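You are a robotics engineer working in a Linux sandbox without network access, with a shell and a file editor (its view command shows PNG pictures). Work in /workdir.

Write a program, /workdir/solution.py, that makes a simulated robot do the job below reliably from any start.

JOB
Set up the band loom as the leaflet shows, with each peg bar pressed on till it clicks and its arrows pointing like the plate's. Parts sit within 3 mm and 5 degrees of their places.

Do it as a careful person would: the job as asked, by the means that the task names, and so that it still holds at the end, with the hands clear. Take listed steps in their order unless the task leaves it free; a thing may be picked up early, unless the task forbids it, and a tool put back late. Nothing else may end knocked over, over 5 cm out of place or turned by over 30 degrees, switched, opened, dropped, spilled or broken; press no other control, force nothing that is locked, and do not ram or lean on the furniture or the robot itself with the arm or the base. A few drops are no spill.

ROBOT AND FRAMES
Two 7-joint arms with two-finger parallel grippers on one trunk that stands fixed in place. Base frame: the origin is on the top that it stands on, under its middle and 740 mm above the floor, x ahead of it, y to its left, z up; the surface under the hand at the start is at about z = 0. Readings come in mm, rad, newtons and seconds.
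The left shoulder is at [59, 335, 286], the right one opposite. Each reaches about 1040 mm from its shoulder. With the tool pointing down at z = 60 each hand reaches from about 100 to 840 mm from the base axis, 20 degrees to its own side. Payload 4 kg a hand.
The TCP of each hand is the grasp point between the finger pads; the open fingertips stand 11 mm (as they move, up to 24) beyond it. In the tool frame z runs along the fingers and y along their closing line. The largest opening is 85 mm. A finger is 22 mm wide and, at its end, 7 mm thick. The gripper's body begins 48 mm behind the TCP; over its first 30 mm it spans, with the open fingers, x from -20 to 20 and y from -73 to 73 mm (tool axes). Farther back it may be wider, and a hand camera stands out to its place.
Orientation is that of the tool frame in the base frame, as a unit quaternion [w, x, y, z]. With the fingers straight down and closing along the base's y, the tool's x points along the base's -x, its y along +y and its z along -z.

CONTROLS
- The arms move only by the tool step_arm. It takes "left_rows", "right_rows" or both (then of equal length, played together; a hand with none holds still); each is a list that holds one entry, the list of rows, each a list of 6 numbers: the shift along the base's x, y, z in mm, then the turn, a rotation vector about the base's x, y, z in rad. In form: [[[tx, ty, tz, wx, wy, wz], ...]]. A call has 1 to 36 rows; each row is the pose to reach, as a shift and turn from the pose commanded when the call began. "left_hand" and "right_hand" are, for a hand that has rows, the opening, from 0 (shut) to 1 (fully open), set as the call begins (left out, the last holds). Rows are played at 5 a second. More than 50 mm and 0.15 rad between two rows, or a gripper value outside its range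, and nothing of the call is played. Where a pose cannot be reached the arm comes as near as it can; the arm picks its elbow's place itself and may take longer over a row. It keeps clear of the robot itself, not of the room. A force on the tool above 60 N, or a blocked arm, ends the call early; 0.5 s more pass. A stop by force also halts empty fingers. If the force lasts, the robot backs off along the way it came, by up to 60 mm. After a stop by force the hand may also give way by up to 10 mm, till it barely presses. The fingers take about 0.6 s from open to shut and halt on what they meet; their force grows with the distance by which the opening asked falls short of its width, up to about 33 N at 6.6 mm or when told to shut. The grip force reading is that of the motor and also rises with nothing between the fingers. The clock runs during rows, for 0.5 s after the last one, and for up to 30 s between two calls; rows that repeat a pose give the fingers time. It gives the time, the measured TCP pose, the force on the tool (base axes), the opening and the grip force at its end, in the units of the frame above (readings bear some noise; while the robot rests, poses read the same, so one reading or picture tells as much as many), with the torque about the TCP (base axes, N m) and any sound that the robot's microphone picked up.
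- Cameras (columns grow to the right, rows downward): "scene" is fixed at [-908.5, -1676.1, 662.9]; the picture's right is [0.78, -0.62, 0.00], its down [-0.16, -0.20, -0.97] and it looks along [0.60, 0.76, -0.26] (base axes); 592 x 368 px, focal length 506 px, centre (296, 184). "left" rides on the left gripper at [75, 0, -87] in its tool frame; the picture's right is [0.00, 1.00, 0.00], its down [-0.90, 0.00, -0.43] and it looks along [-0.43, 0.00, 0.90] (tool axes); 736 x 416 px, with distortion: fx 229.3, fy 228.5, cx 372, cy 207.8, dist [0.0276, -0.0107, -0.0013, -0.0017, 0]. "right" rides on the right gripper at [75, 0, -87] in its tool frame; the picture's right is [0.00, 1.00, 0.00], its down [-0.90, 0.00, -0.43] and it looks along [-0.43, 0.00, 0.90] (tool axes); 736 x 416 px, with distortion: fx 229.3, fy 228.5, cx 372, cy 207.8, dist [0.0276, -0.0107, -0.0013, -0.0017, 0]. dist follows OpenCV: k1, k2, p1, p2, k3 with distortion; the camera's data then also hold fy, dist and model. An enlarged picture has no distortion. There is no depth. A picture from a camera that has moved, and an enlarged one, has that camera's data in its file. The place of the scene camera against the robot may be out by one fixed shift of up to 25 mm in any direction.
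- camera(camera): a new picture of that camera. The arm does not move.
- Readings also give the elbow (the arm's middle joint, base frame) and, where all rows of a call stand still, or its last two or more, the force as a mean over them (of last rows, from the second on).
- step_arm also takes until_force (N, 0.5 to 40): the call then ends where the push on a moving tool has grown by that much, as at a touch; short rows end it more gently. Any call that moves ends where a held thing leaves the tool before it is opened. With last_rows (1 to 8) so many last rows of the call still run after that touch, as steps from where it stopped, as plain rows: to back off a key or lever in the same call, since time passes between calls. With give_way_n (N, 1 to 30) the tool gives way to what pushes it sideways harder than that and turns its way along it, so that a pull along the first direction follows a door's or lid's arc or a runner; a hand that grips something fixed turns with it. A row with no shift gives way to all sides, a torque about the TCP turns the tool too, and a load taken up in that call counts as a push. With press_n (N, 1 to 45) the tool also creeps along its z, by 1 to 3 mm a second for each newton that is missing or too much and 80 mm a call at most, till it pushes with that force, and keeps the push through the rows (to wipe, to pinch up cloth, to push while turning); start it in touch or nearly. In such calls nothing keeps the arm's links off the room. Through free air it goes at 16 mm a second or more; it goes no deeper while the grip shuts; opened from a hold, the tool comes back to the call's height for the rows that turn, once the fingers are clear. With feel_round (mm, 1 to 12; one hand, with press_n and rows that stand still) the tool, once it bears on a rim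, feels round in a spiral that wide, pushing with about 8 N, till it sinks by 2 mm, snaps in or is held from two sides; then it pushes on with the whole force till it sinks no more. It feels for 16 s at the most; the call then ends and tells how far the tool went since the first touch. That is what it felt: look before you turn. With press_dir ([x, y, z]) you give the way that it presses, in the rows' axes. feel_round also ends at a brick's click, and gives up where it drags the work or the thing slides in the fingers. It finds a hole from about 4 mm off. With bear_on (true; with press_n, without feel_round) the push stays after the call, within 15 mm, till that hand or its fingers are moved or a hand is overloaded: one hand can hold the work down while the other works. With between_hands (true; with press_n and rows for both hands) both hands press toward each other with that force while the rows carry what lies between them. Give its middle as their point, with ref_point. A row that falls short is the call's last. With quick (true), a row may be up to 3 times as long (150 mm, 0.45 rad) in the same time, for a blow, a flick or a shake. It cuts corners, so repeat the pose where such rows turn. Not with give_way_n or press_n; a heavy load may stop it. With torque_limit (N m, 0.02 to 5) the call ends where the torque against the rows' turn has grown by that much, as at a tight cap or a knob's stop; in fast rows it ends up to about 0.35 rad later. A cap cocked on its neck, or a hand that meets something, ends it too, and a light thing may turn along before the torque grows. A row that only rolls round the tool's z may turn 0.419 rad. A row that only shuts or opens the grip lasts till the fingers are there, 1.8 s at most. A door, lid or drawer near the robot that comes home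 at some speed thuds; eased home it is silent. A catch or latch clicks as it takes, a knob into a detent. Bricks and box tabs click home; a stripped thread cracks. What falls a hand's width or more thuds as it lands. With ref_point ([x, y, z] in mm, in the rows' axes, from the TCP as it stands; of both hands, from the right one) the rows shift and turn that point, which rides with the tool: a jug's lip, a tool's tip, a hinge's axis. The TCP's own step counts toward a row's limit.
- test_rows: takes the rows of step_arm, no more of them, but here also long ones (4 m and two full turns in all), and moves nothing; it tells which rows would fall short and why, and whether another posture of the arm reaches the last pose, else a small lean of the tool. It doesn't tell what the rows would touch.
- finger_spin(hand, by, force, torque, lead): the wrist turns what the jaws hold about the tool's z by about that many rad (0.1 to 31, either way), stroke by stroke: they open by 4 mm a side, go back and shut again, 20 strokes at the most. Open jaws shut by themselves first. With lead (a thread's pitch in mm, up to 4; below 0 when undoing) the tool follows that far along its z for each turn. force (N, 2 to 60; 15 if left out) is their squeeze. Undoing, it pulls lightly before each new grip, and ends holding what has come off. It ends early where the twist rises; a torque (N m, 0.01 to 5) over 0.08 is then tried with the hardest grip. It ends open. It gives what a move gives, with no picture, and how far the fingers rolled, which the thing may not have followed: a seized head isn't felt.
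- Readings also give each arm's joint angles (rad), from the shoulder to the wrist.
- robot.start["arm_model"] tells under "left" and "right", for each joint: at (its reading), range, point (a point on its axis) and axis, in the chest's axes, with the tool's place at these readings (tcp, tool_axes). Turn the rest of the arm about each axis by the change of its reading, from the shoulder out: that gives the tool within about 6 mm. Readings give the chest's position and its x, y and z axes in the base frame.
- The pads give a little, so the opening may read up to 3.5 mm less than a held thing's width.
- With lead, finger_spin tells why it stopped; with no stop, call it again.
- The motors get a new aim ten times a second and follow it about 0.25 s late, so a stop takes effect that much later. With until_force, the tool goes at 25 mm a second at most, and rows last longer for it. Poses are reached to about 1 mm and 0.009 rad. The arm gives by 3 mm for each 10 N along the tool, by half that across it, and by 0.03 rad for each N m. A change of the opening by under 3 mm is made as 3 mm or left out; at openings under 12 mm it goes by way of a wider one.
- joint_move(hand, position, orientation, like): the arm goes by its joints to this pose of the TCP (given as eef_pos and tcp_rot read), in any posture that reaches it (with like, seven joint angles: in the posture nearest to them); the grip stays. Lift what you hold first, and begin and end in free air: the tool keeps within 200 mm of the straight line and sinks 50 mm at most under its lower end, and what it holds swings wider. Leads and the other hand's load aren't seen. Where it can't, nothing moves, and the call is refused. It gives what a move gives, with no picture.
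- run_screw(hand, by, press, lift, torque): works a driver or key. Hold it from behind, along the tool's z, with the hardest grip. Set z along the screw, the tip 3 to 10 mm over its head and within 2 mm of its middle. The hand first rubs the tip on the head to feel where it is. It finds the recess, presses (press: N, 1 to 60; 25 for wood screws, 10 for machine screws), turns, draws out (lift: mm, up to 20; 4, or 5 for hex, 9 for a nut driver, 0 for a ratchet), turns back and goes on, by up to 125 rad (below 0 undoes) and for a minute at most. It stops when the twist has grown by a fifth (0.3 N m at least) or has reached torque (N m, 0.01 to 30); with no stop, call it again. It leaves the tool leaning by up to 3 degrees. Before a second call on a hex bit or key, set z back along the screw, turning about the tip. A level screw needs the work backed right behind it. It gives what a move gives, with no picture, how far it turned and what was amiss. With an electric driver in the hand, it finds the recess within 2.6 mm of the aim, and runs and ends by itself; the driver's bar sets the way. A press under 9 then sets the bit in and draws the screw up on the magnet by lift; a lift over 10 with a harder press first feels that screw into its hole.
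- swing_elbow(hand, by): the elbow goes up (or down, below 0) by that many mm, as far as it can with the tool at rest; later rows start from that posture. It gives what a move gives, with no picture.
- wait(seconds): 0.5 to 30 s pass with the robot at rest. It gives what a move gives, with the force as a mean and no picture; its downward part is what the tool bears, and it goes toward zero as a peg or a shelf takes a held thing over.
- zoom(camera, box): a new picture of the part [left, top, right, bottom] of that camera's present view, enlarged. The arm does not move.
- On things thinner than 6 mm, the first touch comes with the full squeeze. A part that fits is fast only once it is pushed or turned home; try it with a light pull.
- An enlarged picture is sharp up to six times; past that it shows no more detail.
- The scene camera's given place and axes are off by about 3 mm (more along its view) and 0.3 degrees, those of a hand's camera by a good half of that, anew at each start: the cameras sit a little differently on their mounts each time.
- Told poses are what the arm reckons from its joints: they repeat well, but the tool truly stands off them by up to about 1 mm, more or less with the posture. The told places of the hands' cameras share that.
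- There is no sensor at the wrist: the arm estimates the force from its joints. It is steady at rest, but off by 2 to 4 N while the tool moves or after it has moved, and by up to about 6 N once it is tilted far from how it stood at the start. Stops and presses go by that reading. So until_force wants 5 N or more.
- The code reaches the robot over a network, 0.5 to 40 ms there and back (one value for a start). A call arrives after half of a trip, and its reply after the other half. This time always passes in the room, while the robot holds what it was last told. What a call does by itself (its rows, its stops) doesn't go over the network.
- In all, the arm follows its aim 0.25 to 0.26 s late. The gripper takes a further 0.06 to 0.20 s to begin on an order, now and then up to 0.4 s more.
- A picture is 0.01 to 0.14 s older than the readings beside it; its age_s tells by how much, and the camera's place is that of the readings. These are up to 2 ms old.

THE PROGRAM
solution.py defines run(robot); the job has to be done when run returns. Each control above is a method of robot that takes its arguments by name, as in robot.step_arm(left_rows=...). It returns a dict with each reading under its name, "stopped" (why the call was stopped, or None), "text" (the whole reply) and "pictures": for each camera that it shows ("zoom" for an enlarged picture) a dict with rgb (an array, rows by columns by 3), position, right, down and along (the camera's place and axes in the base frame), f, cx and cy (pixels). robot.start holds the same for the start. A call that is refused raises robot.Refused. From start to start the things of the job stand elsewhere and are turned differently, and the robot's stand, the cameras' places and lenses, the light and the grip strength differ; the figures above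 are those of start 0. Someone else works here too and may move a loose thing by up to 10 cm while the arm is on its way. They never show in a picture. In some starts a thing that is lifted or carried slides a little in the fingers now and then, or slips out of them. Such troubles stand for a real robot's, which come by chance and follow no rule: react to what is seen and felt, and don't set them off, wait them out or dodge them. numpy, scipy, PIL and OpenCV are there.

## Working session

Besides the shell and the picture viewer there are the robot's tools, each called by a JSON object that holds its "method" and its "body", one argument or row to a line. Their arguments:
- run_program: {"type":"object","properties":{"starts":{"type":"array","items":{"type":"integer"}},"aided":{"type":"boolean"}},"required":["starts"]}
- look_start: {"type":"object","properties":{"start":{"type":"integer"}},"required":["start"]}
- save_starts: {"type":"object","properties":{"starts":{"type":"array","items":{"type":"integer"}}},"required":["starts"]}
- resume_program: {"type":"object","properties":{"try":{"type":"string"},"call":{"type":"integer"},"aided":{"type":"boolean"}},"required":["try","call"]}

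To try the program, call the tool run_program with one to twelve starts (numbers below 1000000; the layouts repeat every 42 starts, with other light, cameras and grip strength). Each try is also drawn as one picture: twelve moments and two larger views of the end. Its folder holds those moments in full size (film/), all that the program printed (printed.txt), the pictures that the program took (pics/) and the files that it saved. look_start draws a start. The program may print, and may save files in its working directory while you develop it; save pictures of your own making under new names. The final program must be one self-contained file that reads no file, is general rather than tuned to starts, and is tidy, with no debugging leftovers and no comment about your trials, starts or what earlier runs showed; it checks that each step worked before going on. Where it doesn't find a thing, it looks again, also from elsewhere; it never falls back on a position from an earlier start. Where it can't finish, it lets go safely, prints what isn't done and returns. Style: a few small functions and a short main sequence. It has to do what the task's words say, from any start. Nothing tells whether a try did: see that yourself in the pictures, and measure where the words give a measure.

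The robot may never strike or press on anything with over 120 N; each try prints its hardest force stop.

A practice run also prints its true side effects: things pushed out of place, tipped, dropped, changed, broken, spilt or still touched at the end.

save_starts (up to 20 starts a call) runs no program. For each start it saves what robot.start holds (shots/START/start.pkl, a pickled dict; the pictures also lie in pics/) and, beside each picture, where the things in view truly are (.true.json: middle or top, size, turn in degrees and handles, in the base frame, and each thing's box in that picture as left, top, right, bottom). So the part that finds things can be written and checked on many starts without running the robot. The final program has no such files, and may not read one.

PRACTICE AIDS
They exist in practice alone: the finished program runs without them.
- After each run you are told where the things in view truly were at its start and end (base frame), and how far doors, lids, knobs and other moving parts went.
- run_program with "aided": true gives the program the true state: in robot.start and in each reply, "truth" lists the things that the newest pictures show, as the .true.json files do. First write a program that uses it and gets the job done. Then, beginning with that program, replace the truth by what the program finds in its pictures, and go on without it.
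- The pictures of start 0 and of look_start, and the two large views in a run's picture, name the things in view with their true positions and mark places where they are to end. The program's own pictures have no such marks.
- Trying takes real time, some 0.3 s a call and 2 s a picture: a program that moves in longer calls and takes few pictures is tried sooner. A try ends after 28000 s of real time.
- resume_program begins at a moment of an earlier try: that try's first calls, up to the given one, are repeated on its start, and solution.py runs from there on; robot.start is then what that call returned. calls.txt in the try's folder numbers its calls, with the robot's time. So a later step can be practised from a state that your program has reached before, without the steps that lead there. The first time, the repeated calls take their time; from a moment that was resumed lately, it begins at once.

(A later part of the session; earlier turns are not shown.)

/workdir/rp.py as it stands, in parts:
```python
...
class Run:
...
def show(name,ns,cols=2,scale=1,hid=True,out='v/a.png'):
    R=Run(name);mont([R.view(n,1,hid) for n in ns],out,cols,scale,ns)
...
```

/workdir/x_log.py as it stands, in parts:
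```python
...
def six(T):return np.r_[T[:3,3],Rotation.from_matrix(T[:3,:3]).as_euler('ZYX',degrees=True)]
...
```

```bash
cd /workdir && echo 0; W=170 ./lg 017_start0 | grep -B14 '^!! SETBACK'; echo 1;  W=330 ./lg 017_start1 | grep -B7 '#67 '; ./lg 017_start1 | grep -B9 '^Traceback'; echo 5; W=170 ./lg 017_start5 | grep -B9 '^!! SETBACK'; echo 4; ./lg 017_start4 | grep -m1 -B2 '^!! SETB'; ./lg 017_start4 | grep -B9 'grip missed'
```

```text
0
  #189 t253.1 step_ l n4  [385.  199.2  39.1] F [ 3.4 -1.1  1.9] w 58.8 32.8  
  #190 t254.4 step_ l n4 {'until_force': 8} [383.8 196.5  25.3] F [4.4 0.9 6.5] w 58.8 33.3  
  #191 t255.5 step_ l n2 {'left_hand': 0.84} [383.2 195.8  25.3] F [ 4.1 -0.8  3.7] w 71.2 0.0  
  #192 t257.4 step_ l n6  [392.7 211.6  82.4] F [ 3.3 -1.9  2.4] w 71.2 0.1  
== SEAT purple right [380. 189.   0. -30.   0.   0.] -> [ 376. -103.    8. -100.    0.    0.] tool [380. 189.  28. 150.  -0. 180.] cost1.5 filled 5 cpu14
  #193 t260.8 step_ l n13  [364.8 330.4 580.1] F [ 0.  -0.2  1.5] w 71.2 0.1  
  #194 t266.1 step_ r n20 {'right_hand': 0.35} [380.  188.8  88.3] F [ 0.6 -0.9  1.5] w 30.5 0.1  
   note 195 [('green', [417.0, 271.0], 0.94, [0.9, 0.8]), ('purple', [380.0, 189.0], 0.95, [0.3, 0.2])] 
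  #196 t267.5 step_ r n4  [379.5 189.4  43.5] F [ 0.  -0.4  0.8] w 30.5 0.1  
  #197 t268.9 step_ r n4 {'until_force': 10} [379.  188.8  28.7] F [-0.1  0.3  1.4] w 30.5 0.1  
  #198 t270.9 step_ r n2 {'right_hand': 0.0} [379.2 189.1  28.9] F [0.  0.8 3.4] w 16.0 32.5  
  #199 t272.6 step_ r n6  [379.1 189.1  88. ] F [-0.4  0.4  0.7] w 16.0 33.5  
  #200 t275.2 step_ r n10  [ 376.1 -103.2   96. ] F [0.3 0.6 1.1] w 8.0 32.9  
   fit 201 purple d [-5.19 -0.78 -2.71  3.83 12.91 -0.43] agr0.31
!! SETBACK the part has slid in the fingers ['seat', 'see_load']
1
   fit 60 plate d [-0.07 -1.44 -0.24 -0.21  0.29 -0.09] agr0.96
  #61 t68.9 step_ r n3  [470.6 195.4  66.2] F [-1.3  0.2 -0.3] w 16.0 35.7  
   fit 62 green d [-0.05  0.02  0.02 -0.02  0.1   0.07] agr0.86
   fit 63 plate d [-0.41  0.99  0.11  0.11  0.21  0.02] agr0.93
  #64 t70.1 step_ r n3  [472.1 196.5  55.2] F [-1.2  0.7  0.9] w 16.0 35.3  
  #65 t72.0 step_ r n7 {'until_force': 8} [471.6 196.9  40.6] F [-1.6 -1.   6.1] w 16.0 35.5  
  #66 t73.5 step_ r n5 {'press_n': 30} [471.9 196.6  39.9] F [-7.4 -9.4 28.8] w 16.0 36.0  
  #67 t76.0 step_ r n5 {'press_n': 38, 'feel_round': 3} [468.7 194.6  35.6] F [-1.3 -0.6  0.5] w 16.4 35.5 stopped in row 5 (right hand): it sank and bears again, or is held from two sides {'the right tool went since the first touch': [-3.0, -2.1, -4.2], 'heard': 'snap'}
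  #177 t236.2 step_ l n4 {'until_force': 10} [378.9 406.   27.1] F [1.4 0.9 1.6] w 30.4 0.0  
  #178 t237.5 step_ l n2 {'left_hand': 0.0} [378.9 406.   27. ] F [1.6 1.1 1.8] w 16.0 36.1  
  #179 t239.3 step_ l n6  [378.8 406.4  87.4] F [1.1 3.1 0.3] w 16.0 35.4  
  #180 t242.4 step_ l n13  [440.2 133.7  95. ] F [2.8 4.1 1.2] w 16.0 36.2  
   fit 181 purple d [ 2.06  0.01  0.48  0.15 -1.13 -0.05] agr0.69
   fit 182 plate d [-1.11 -0.94  0.44  0.07 -0.17  0.1 ] agr0.90
  #183 t243.7 step_ l n3  [438.7 137.1  65.7] F [0.8 2.4 1.4] w 16.0 35.7  
   fit 184 purple d [ 0.6  -0.4   5.23  1.15  8.85  0.48] agr0.50
   fit 185 plate d [-0.22 -0.02  0.21  0.06 -0.23 -0.01] agr0.90
Traceback (most recent call last):
5
== FLIP pink right [ 489. -277.    8.   49.    0.   90.] -> [ 430. -301.    0.  -90.    0.    0.] tool [ 498. -285.   19.  139.  -30.  180.] cost4.7 filled 8 cpu17
  #270 t377.6 step_ l n16  [365.2 329.6 580.4] F [ 2.  -0.3  2.6] w 20.5 0.1  
  #271 t381.5 step_ r n13 {'right_hand': 1.0} [ 510.3 -294.9   77.4] F [-1.4  0.3  1.3] w 85.1 0.0  
   note 272 [('pink', [498.0, -284.0], 0.93, [2.1, 0.1])] 
  #273 t383.0 step_ r n4  [ 500.1 -285.5   33.8] F [-1.2 -0.5  1.9] w 85.1 0.1  
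  #274 t384.3 step_ r n4 {'until_force': 10} [ 497.6 -283.2   19.5] F [-2.4 -0.6  0.1] w 85.1 0.0  
  #275 t385.6 step_ r n2 {'right_hand': 0.0} [ 497.6 -283.3   19.4] F [-2.5 -0.5  0.3] w 78.9 29.8  
  #276 t387.4 step_ r n6  [ 509.4 -293.6   77.4] F [-3.1 -0.6  2. ] w 78.9 29.7  
  #277 t388.9 step_ r n21  [ 532.6 -314.7  148.7] F [-1.4  0.8  1.4] w 27.7 1.5 stopped in row 4 (right hand): the held thing left the tool 
!! SETBACK stopped in row 4 (right hand): the held thing left the tool; the commanded pose is now the measured  ['put_down', 'go_over', 'travel', 'check']
4
survey (array([387.93,  60.3 ,  -0.  , -88.85,  -0.  ,   0.  ]), {}, 18, np.float64(595.0)) cpu7.5
== FLIP green right [ 124.  161.    8. -109.    0.   90.] -> [230.  85.   0. -60.   0.   0.] tool [107. 167.  27. -19. -30. 180.] cost6.2 filled 0 cpu8
!! SETBACK no clear way ['take', 'take', 'go_over', 'travel']
  #59 t77.8 joint r n0  [307.8 -71.5 174. ] F [ 0.8 -2.6  0. ] w 85.2 0.0  
  #60 t80.3 joint r n0  [216.7  44.7  77. ] F [ 1.5 -1.3 -0.1] w 85.2 0.0  
  #61 t81.1 step_ r n1 {'right_hand': 1.0} [216.8  44.7  77.2] F [ 1.4 -1.4 -0.1] w 85.2 0.1  
   note 62 [('pink', [219.0, 30.0], 0.93, [0.4, 0.0])] 
  #63 t82.6 step_ r n4  [218.4  32.4  33.4] F [ 1.1 -2.1  1.1] w 85.2 0.0  
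  #64 t84.0 step_ r n4 {'until_force': 10} [218.7  28.5  19. ] F [ 0.3 -1.6  1.1] w 85.2 0.0  
  #65 t85.9 step_ r n2 {'right_hand': 0.0} [217.1  32.2  26.5] F [-3.2  0.4 16.4] w 0.0 29.2  
  #66 t88.1 step_ r n2 {'right_hand': 1.0} [217.   32.2  26.7] F [ 0.8 -1.1 -0.2] w 85.2 0.0  
  #67 t89.9 step_ r n6  [217.7  44.3  76.8] F [ 0.4 -0.8 -1.7] w 85.2 0.0  
!! SETBACK the grip missed ['take', 'take']
```

```bash
cd /workdir && cut -c1-250 runs/017_start4/log.txt | grep -B24 -A6 '#155 ' | grep -v '^   pic' | sed 's/stopped in row 5 (left hand): it sank and bears again, or is held from two sides//'; python3 - <<'E'
from rp import *
R=Run('017_start4');print({r['side']:six(r['mount']) for r in R.by.values()})
show('017_start4',[147,148,150,151,158],2,1,True)
E
```

```text
  #143 t227.7 step_ l n4 {'until_force': 10} [ 305.5 -140.2   28.6] F [-1.7  0.3  0.1] w 30.0 0.0  
        err [ 1.05 -0.85  0.73] [-0.32  0.16  0.03] q [-1.1  0.8  0.   1.5 -0.   0.8  0.5]
  #144 t228.8 step_ l n2 {'left_hand': 0.0} [ 305.5 -140.2   28.8] F [-1.8  0.4  0.7] w 16.1 35.5  
        err [ 1.05 -0.85  0.93] [-0.32  0.16  0.11] q [-1.1  0.8  0.   1.5 -0.   0.8  0.5]
  #145 t230.6 step_ l n6  [ 305.1 -139.2   89.1] F [ 1.  -1.6 -0.3] w 16.1 35.8  
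        err [0.65 0.15 1.23] [-0.32  0.16  0.03] q [-1.1  0.7  0.   1.5 -0.   0.9  0.5]
  #146 t232.4 step_ l n6  [434.9  63.4  96.8] F [-1.  -1.2  0.3] w 16.1 35.8  
        err [0.4  0.03 0.93] [-0.16 -0.16 -0.09] q [-0.6  0.6  0.   1.8 -0.   0.8  1. ]
   fit 147 purple d [-2.19 -0.01 -0.75 -0.1  -1.58 -0.17] agr0.74
   fit 148 plate d [ 0.92 -2.49 -0.53  0.22 -0.19  0.08] agr0.95
  #149 t233.7 step_ l n3  [432.3  59.4  66.4] F [-0.4 -0.3  1.1] w 16.1 35.8  
        err [ 0.34 -0.32  0.3 ] [-0.17 -0.   -0.  ] q [-0.7  0.7  0.   1.8  0.   0.7  0.9]
   fit 150 purple d [-0.14 -0.03  1.97  0.02  3.31 -0.02] agr0.44
   fit 151 plate d [-0.25  0.12 -0.34 -0.03 -0.23  0.05] agr0.94
  #152 t235.1 step_ l n3  [432.9  61.1  53.6] F [-0.3 -1.6  0.5] w 16.1 36.4  
        err [ 0.82 -0.26  1.18] [-0.38 -0.14 -0.11] q [-0.6  0.7 -0.   1.8 -0.   0.6  1. ]
  #153 t237.0 step_ l n7 {'until_force': 8} [433.2  60.5  43. ] F [-0.4 -1.3 -0.7] w 16.1 35.7 stopped in row 7 (left hand): TOUCH 
        err [ 1.12 -0.86  8.58] [-0.38 -0.14 -0.11] q [-0.6  0.7 -0.   1.8 -0.   0.6  1. ]
  #154 t238.6 step_ l n5 {'press_n': 30} [433.2  59.9  42.3] F [-8.   4.  30.5] w 16.1 36.1  
        err [ 0.  -0.6 -0.7] [ 0.24 -0.08  0.08] q [-0.6  0.7 -0.   1.8 -0.   0.6  1. ]
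  #155 t243.6 step_ l n5 {'press_n': 38, 'feel_round': 3} [432.3  64.1  37.1] F [-0.9  0.8  0.7] w 16.1 35.8  {'the left tool went since the first touch': [-0.9, 4.1, -5.
        err [-0.9  4.2 -5.2] [-1.19 -1.88 -0.21] q [-0.6  0.7 -0.   1.9 -0.   0.5  1. ]
  #156 t244.7 step_ l n2 {'left_hand': 0.24} [433.   63.4  37.1] F [-0.7  0.1 -0.6] w 19.9 0.1  
        err [ 0.7 -0.7  0. ] [0. 0. 0.] q [-0.6  0.7 -0.   1.9 -0.   0.5  1. ]
  #157 t246.5 step_ l n6  [431.3  65.3  97.3] F [-1.5  0.2 -0.1] w 19.9 0.1  
        err [ 0.24 -0.53  0.24] [0. 0. 0.] q [-0.6  0.6 -0.   1.8 -0.   0.7  1. ]
{'left': array([ 2.26, -1.84,  2.72,  0.  ,  0.  , -0.  ]), 'right': array([ 1.42, -2.09,  2.55, -0.  ,  0.  , -0.  ])}
```

View /workdir/v/a.png

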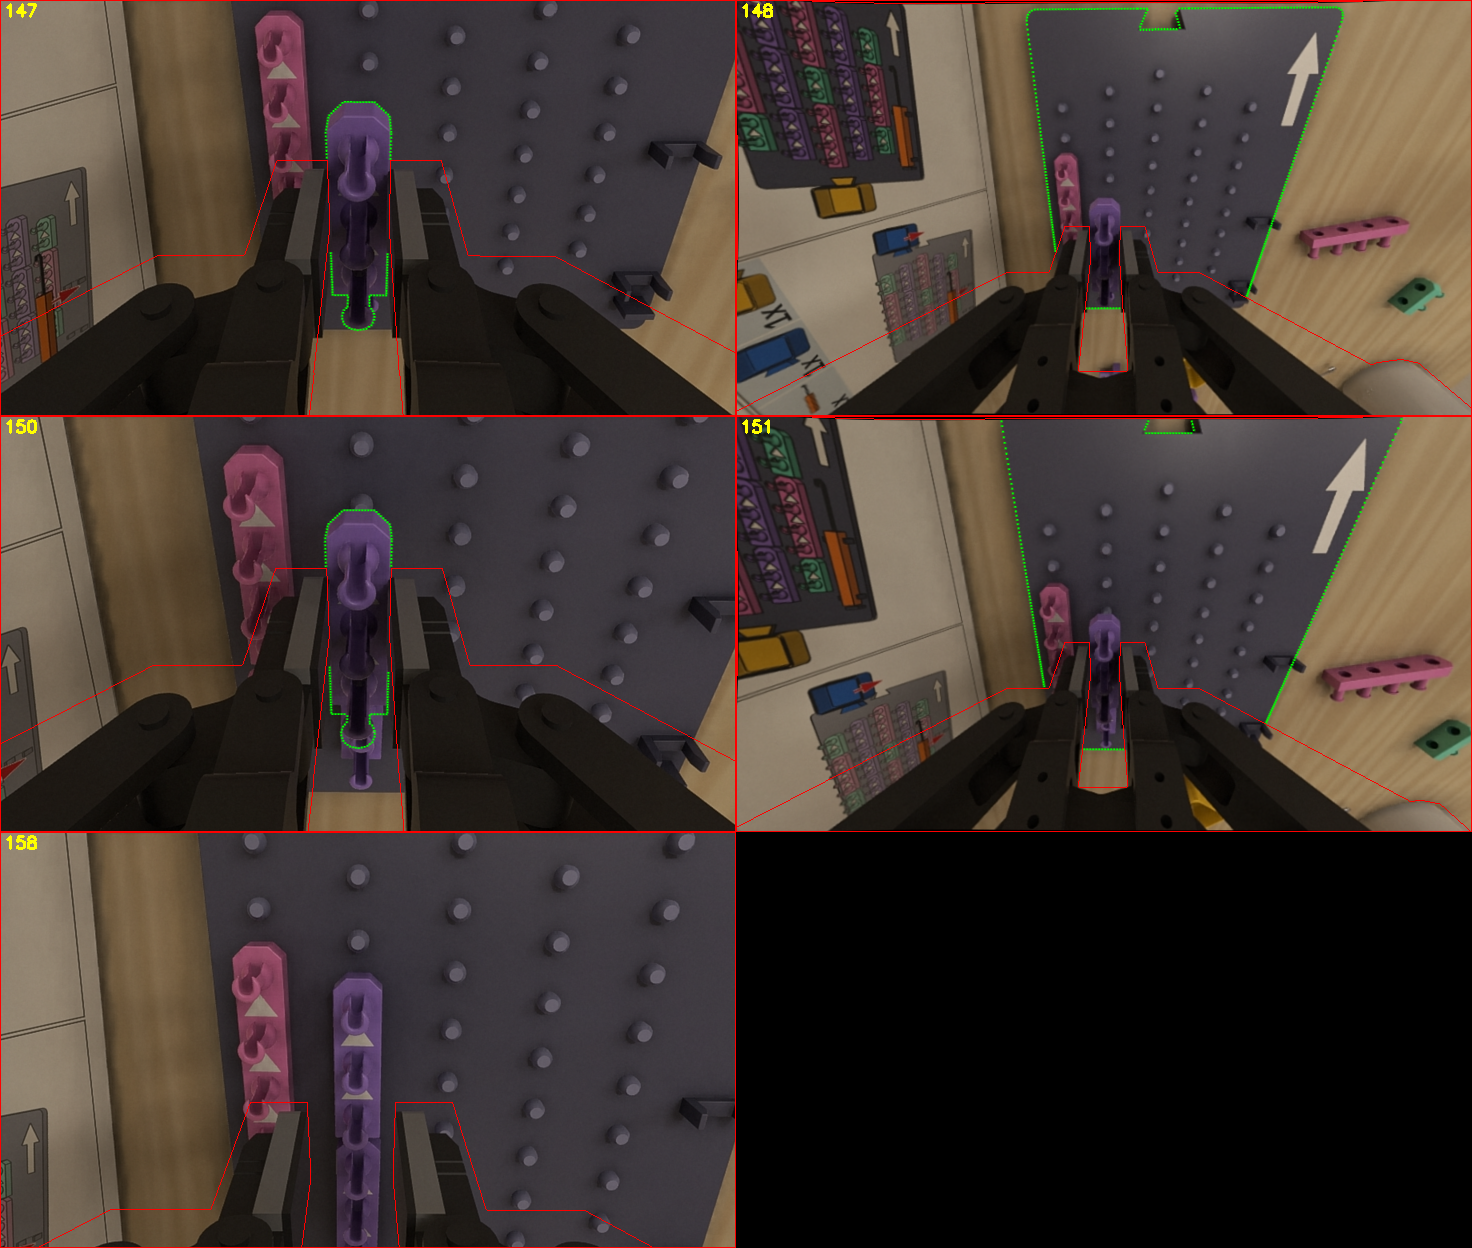

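```bash
cd /workdir && W=200 ./lg 017_start2 | grep -A9 '^!! SEARCH {.purple.: 1} .380' | cut -c1-260;  ./lg 017_start2 | grep -B8 '^!! SETBACK no plan'; python3 - <<'E'
from rp import *
R=Run('017_start2');ns=[n for n in R.by if 205<n<212 or 424<n<431];print(ns,max(R.by))
show('017_start2',ns[:6]+[max(R.by)],2,.9,False)
E
```

```text
!! SEARCH {'purple': 1} [380. 168.  75.]
  #206 t288.9 step_ l n4 {'left_hand': 1.0} [379.4 167.3 210.3] F [0.4 0.6 1.9] w 84.7 0.1  
   note 208 [('purple', [388.0, 242.0], 0.98, 'new')] 
!! SEARCH end {}
== SEAT purple left [ 388.  242.   -0. -124.   -0.    0.] -> [318.  36.   8. -90.   0.   0.] tool [388. 242.  28.  56.   0. 180.] cost1.5 filled 5 cpu15
  #209 t290.9 step_ l n5 {'left_hand': 0.35} [388.7 242.   88.2] F [ 0.5 -0.4  1.6] w 30.0 0.1  
   note 210 [('purple', [389.0, 241.0], 0.95, [0.8, 0.0])] 
  #211 t292.4 step_ l n4  [388.5 241.   42.4] F [0.6 0.  1.7] w 30.0 0.0  
  #212 t293.7 step_ l n4 {'until_force': 10} [388.5 241.1  28. ] F [0.6 0.3 2.3] w 30.0 0.1  
  #213 t295.0 step_ l n2 {'left_hand': 0.0} [388.5 241.1  28. ] F [0.7 0.1 2. ] w 16.1 42.1  
  #398 t564.7 step_ r n3  [251.6  99.   65.4] F [-0.1 -1.   0.2] w 16.1 42.6  
   fit 399 purple d [-0.12  0.11  0.13  0.05  0.14  0.3 ] agr0.72
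   fit 400 plate d [-0.26 -0.31  0.3  -0.01  0.03  0.  ] agr0.79
  #401 t565.9 step_ r n3  [251.   98.   53.8] F [ 1.  -1.2  0.9] w 16.1 42.4  
  #402 t567.8 step_ r n7 {'until_force': 8} [251.6  98.7  37.8] F [ 0.5 -2.2  4.5] w 16.1 42.7  
  #403 t569.3 step_ r n5 {'press_n': 30} [251.6  98.4  36.5] F [ -1.7 -10.6  29.8] w 16.1 42.4  {'heard': 'snap'}
  #404 t571.1 step_ r n2 {'right_hand': 0.24} [251.2  98.2  36.4] F [ 0.8 -1.2 -0.4] w 19.9 0.1  
  #405 t572.8 step_ r n6  [250.8  99.5  82.6] F [0.7 0.3 1.3] w 19.9 0.1  
!! SETBACK no plan []
--
  #471 t666.1 step_ l n3  [217.1  97.2  66.8] F [0.3 0.3 1.1] w 16.1 42.8  
   fit 472 pink d [-0.09  0.03 -0.11 -0.04 -0.18  0.09] agr0.85
   fit 473 plate d [ 0.35  0.46  0.26 -0.08 -0.04  0.01] agr0.66
  #474 t667.4 step_ l n3  [217.6  96.3  54.4] F [1.3 0.4 1.5] w 16.1 42.7  
  #475 t669.2 step_ l n7 {'until_force': 8} [218.   96.4  38.5] F [0.5 2.9 7.2] w 16.1 43.3  
  #476 t670.8 step_ l n5 {'press_n': 30} [218.   96.7  37.4] F [-0.2  5.9 30. ] w 16.1 42.5  {'heard': 'snap'}
  #477 t672.7 step_ l n2 {'left_hand': 0.24} [217.5  97.2  37.1] F [-0.2  1.5  1. ] w 19.9 0.0  
  #478 t674.4 step_ l n6  [217.   97.   87.9] F [0.2 0.7 1.5] w 19.9 0.0  
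!! SETBACK no plan []
[207, 208, 210, 426, 427, 428, 430] 547
```

View /workdir/v/a.png

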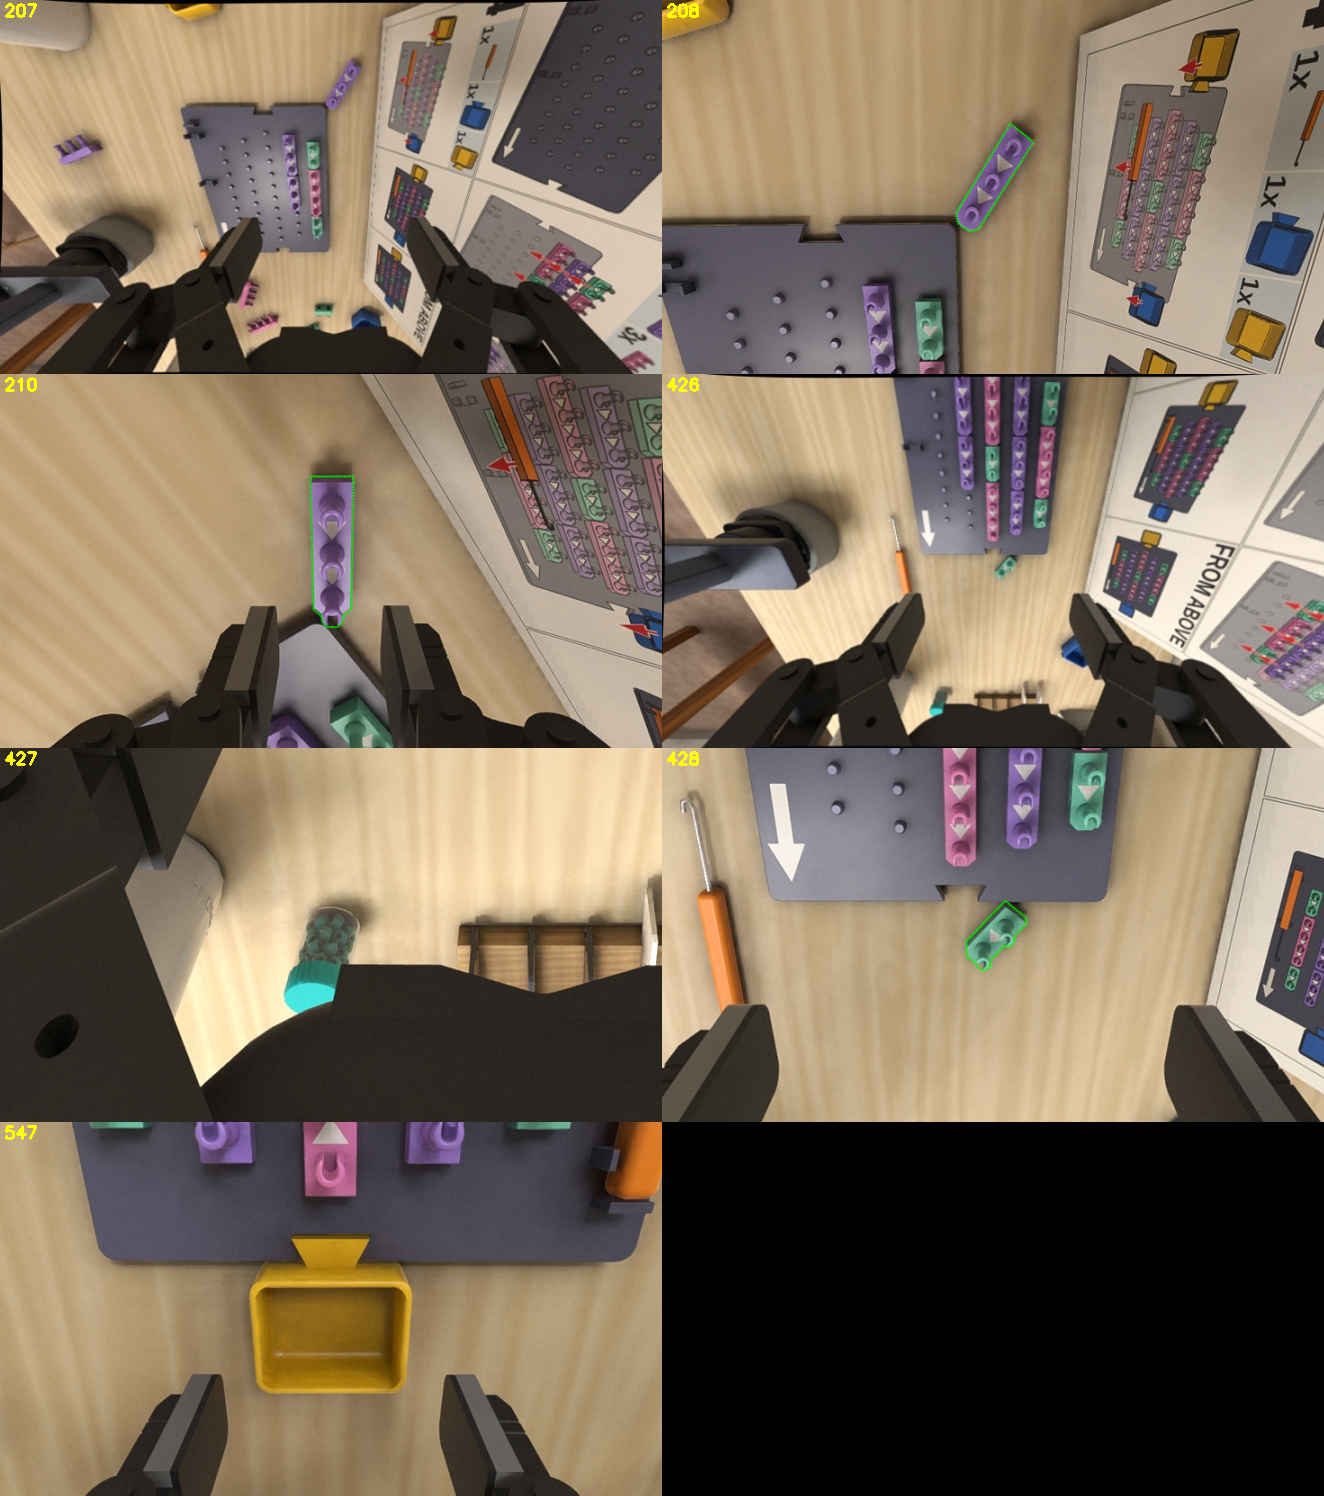

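```bash
cd /workdir; ls; wc -l src/*.py; cat build.sh
```

```text
__pycache__
base.py
build.sh
dev.py
ed.py
kin.py
lg
lib.py
mont.py
ortho.py
pics
rp.py
runs
shots
solution.py
src
start0
t.py
t2.py
t_col.py
t_plan.py
truth.py
v
x_few.py
x_log.py
x_survey.py
   80 src/00_head.py
   95 src/10_kit.py
  251 src/15_vision.py
  137 src/20_kin.py
   98 src/25_room.py
  132 src/30_arm.py
   54 src/40_table.py
  222 src/50_plan.py
  272 src/60_act.py
   14 src/70_main.py
 1355 total
#!/bin/bash
cd /workdir
cat src/*.py "$@" > solution.py && python3 -m py_compile solution.py && wc -l solution.py
```

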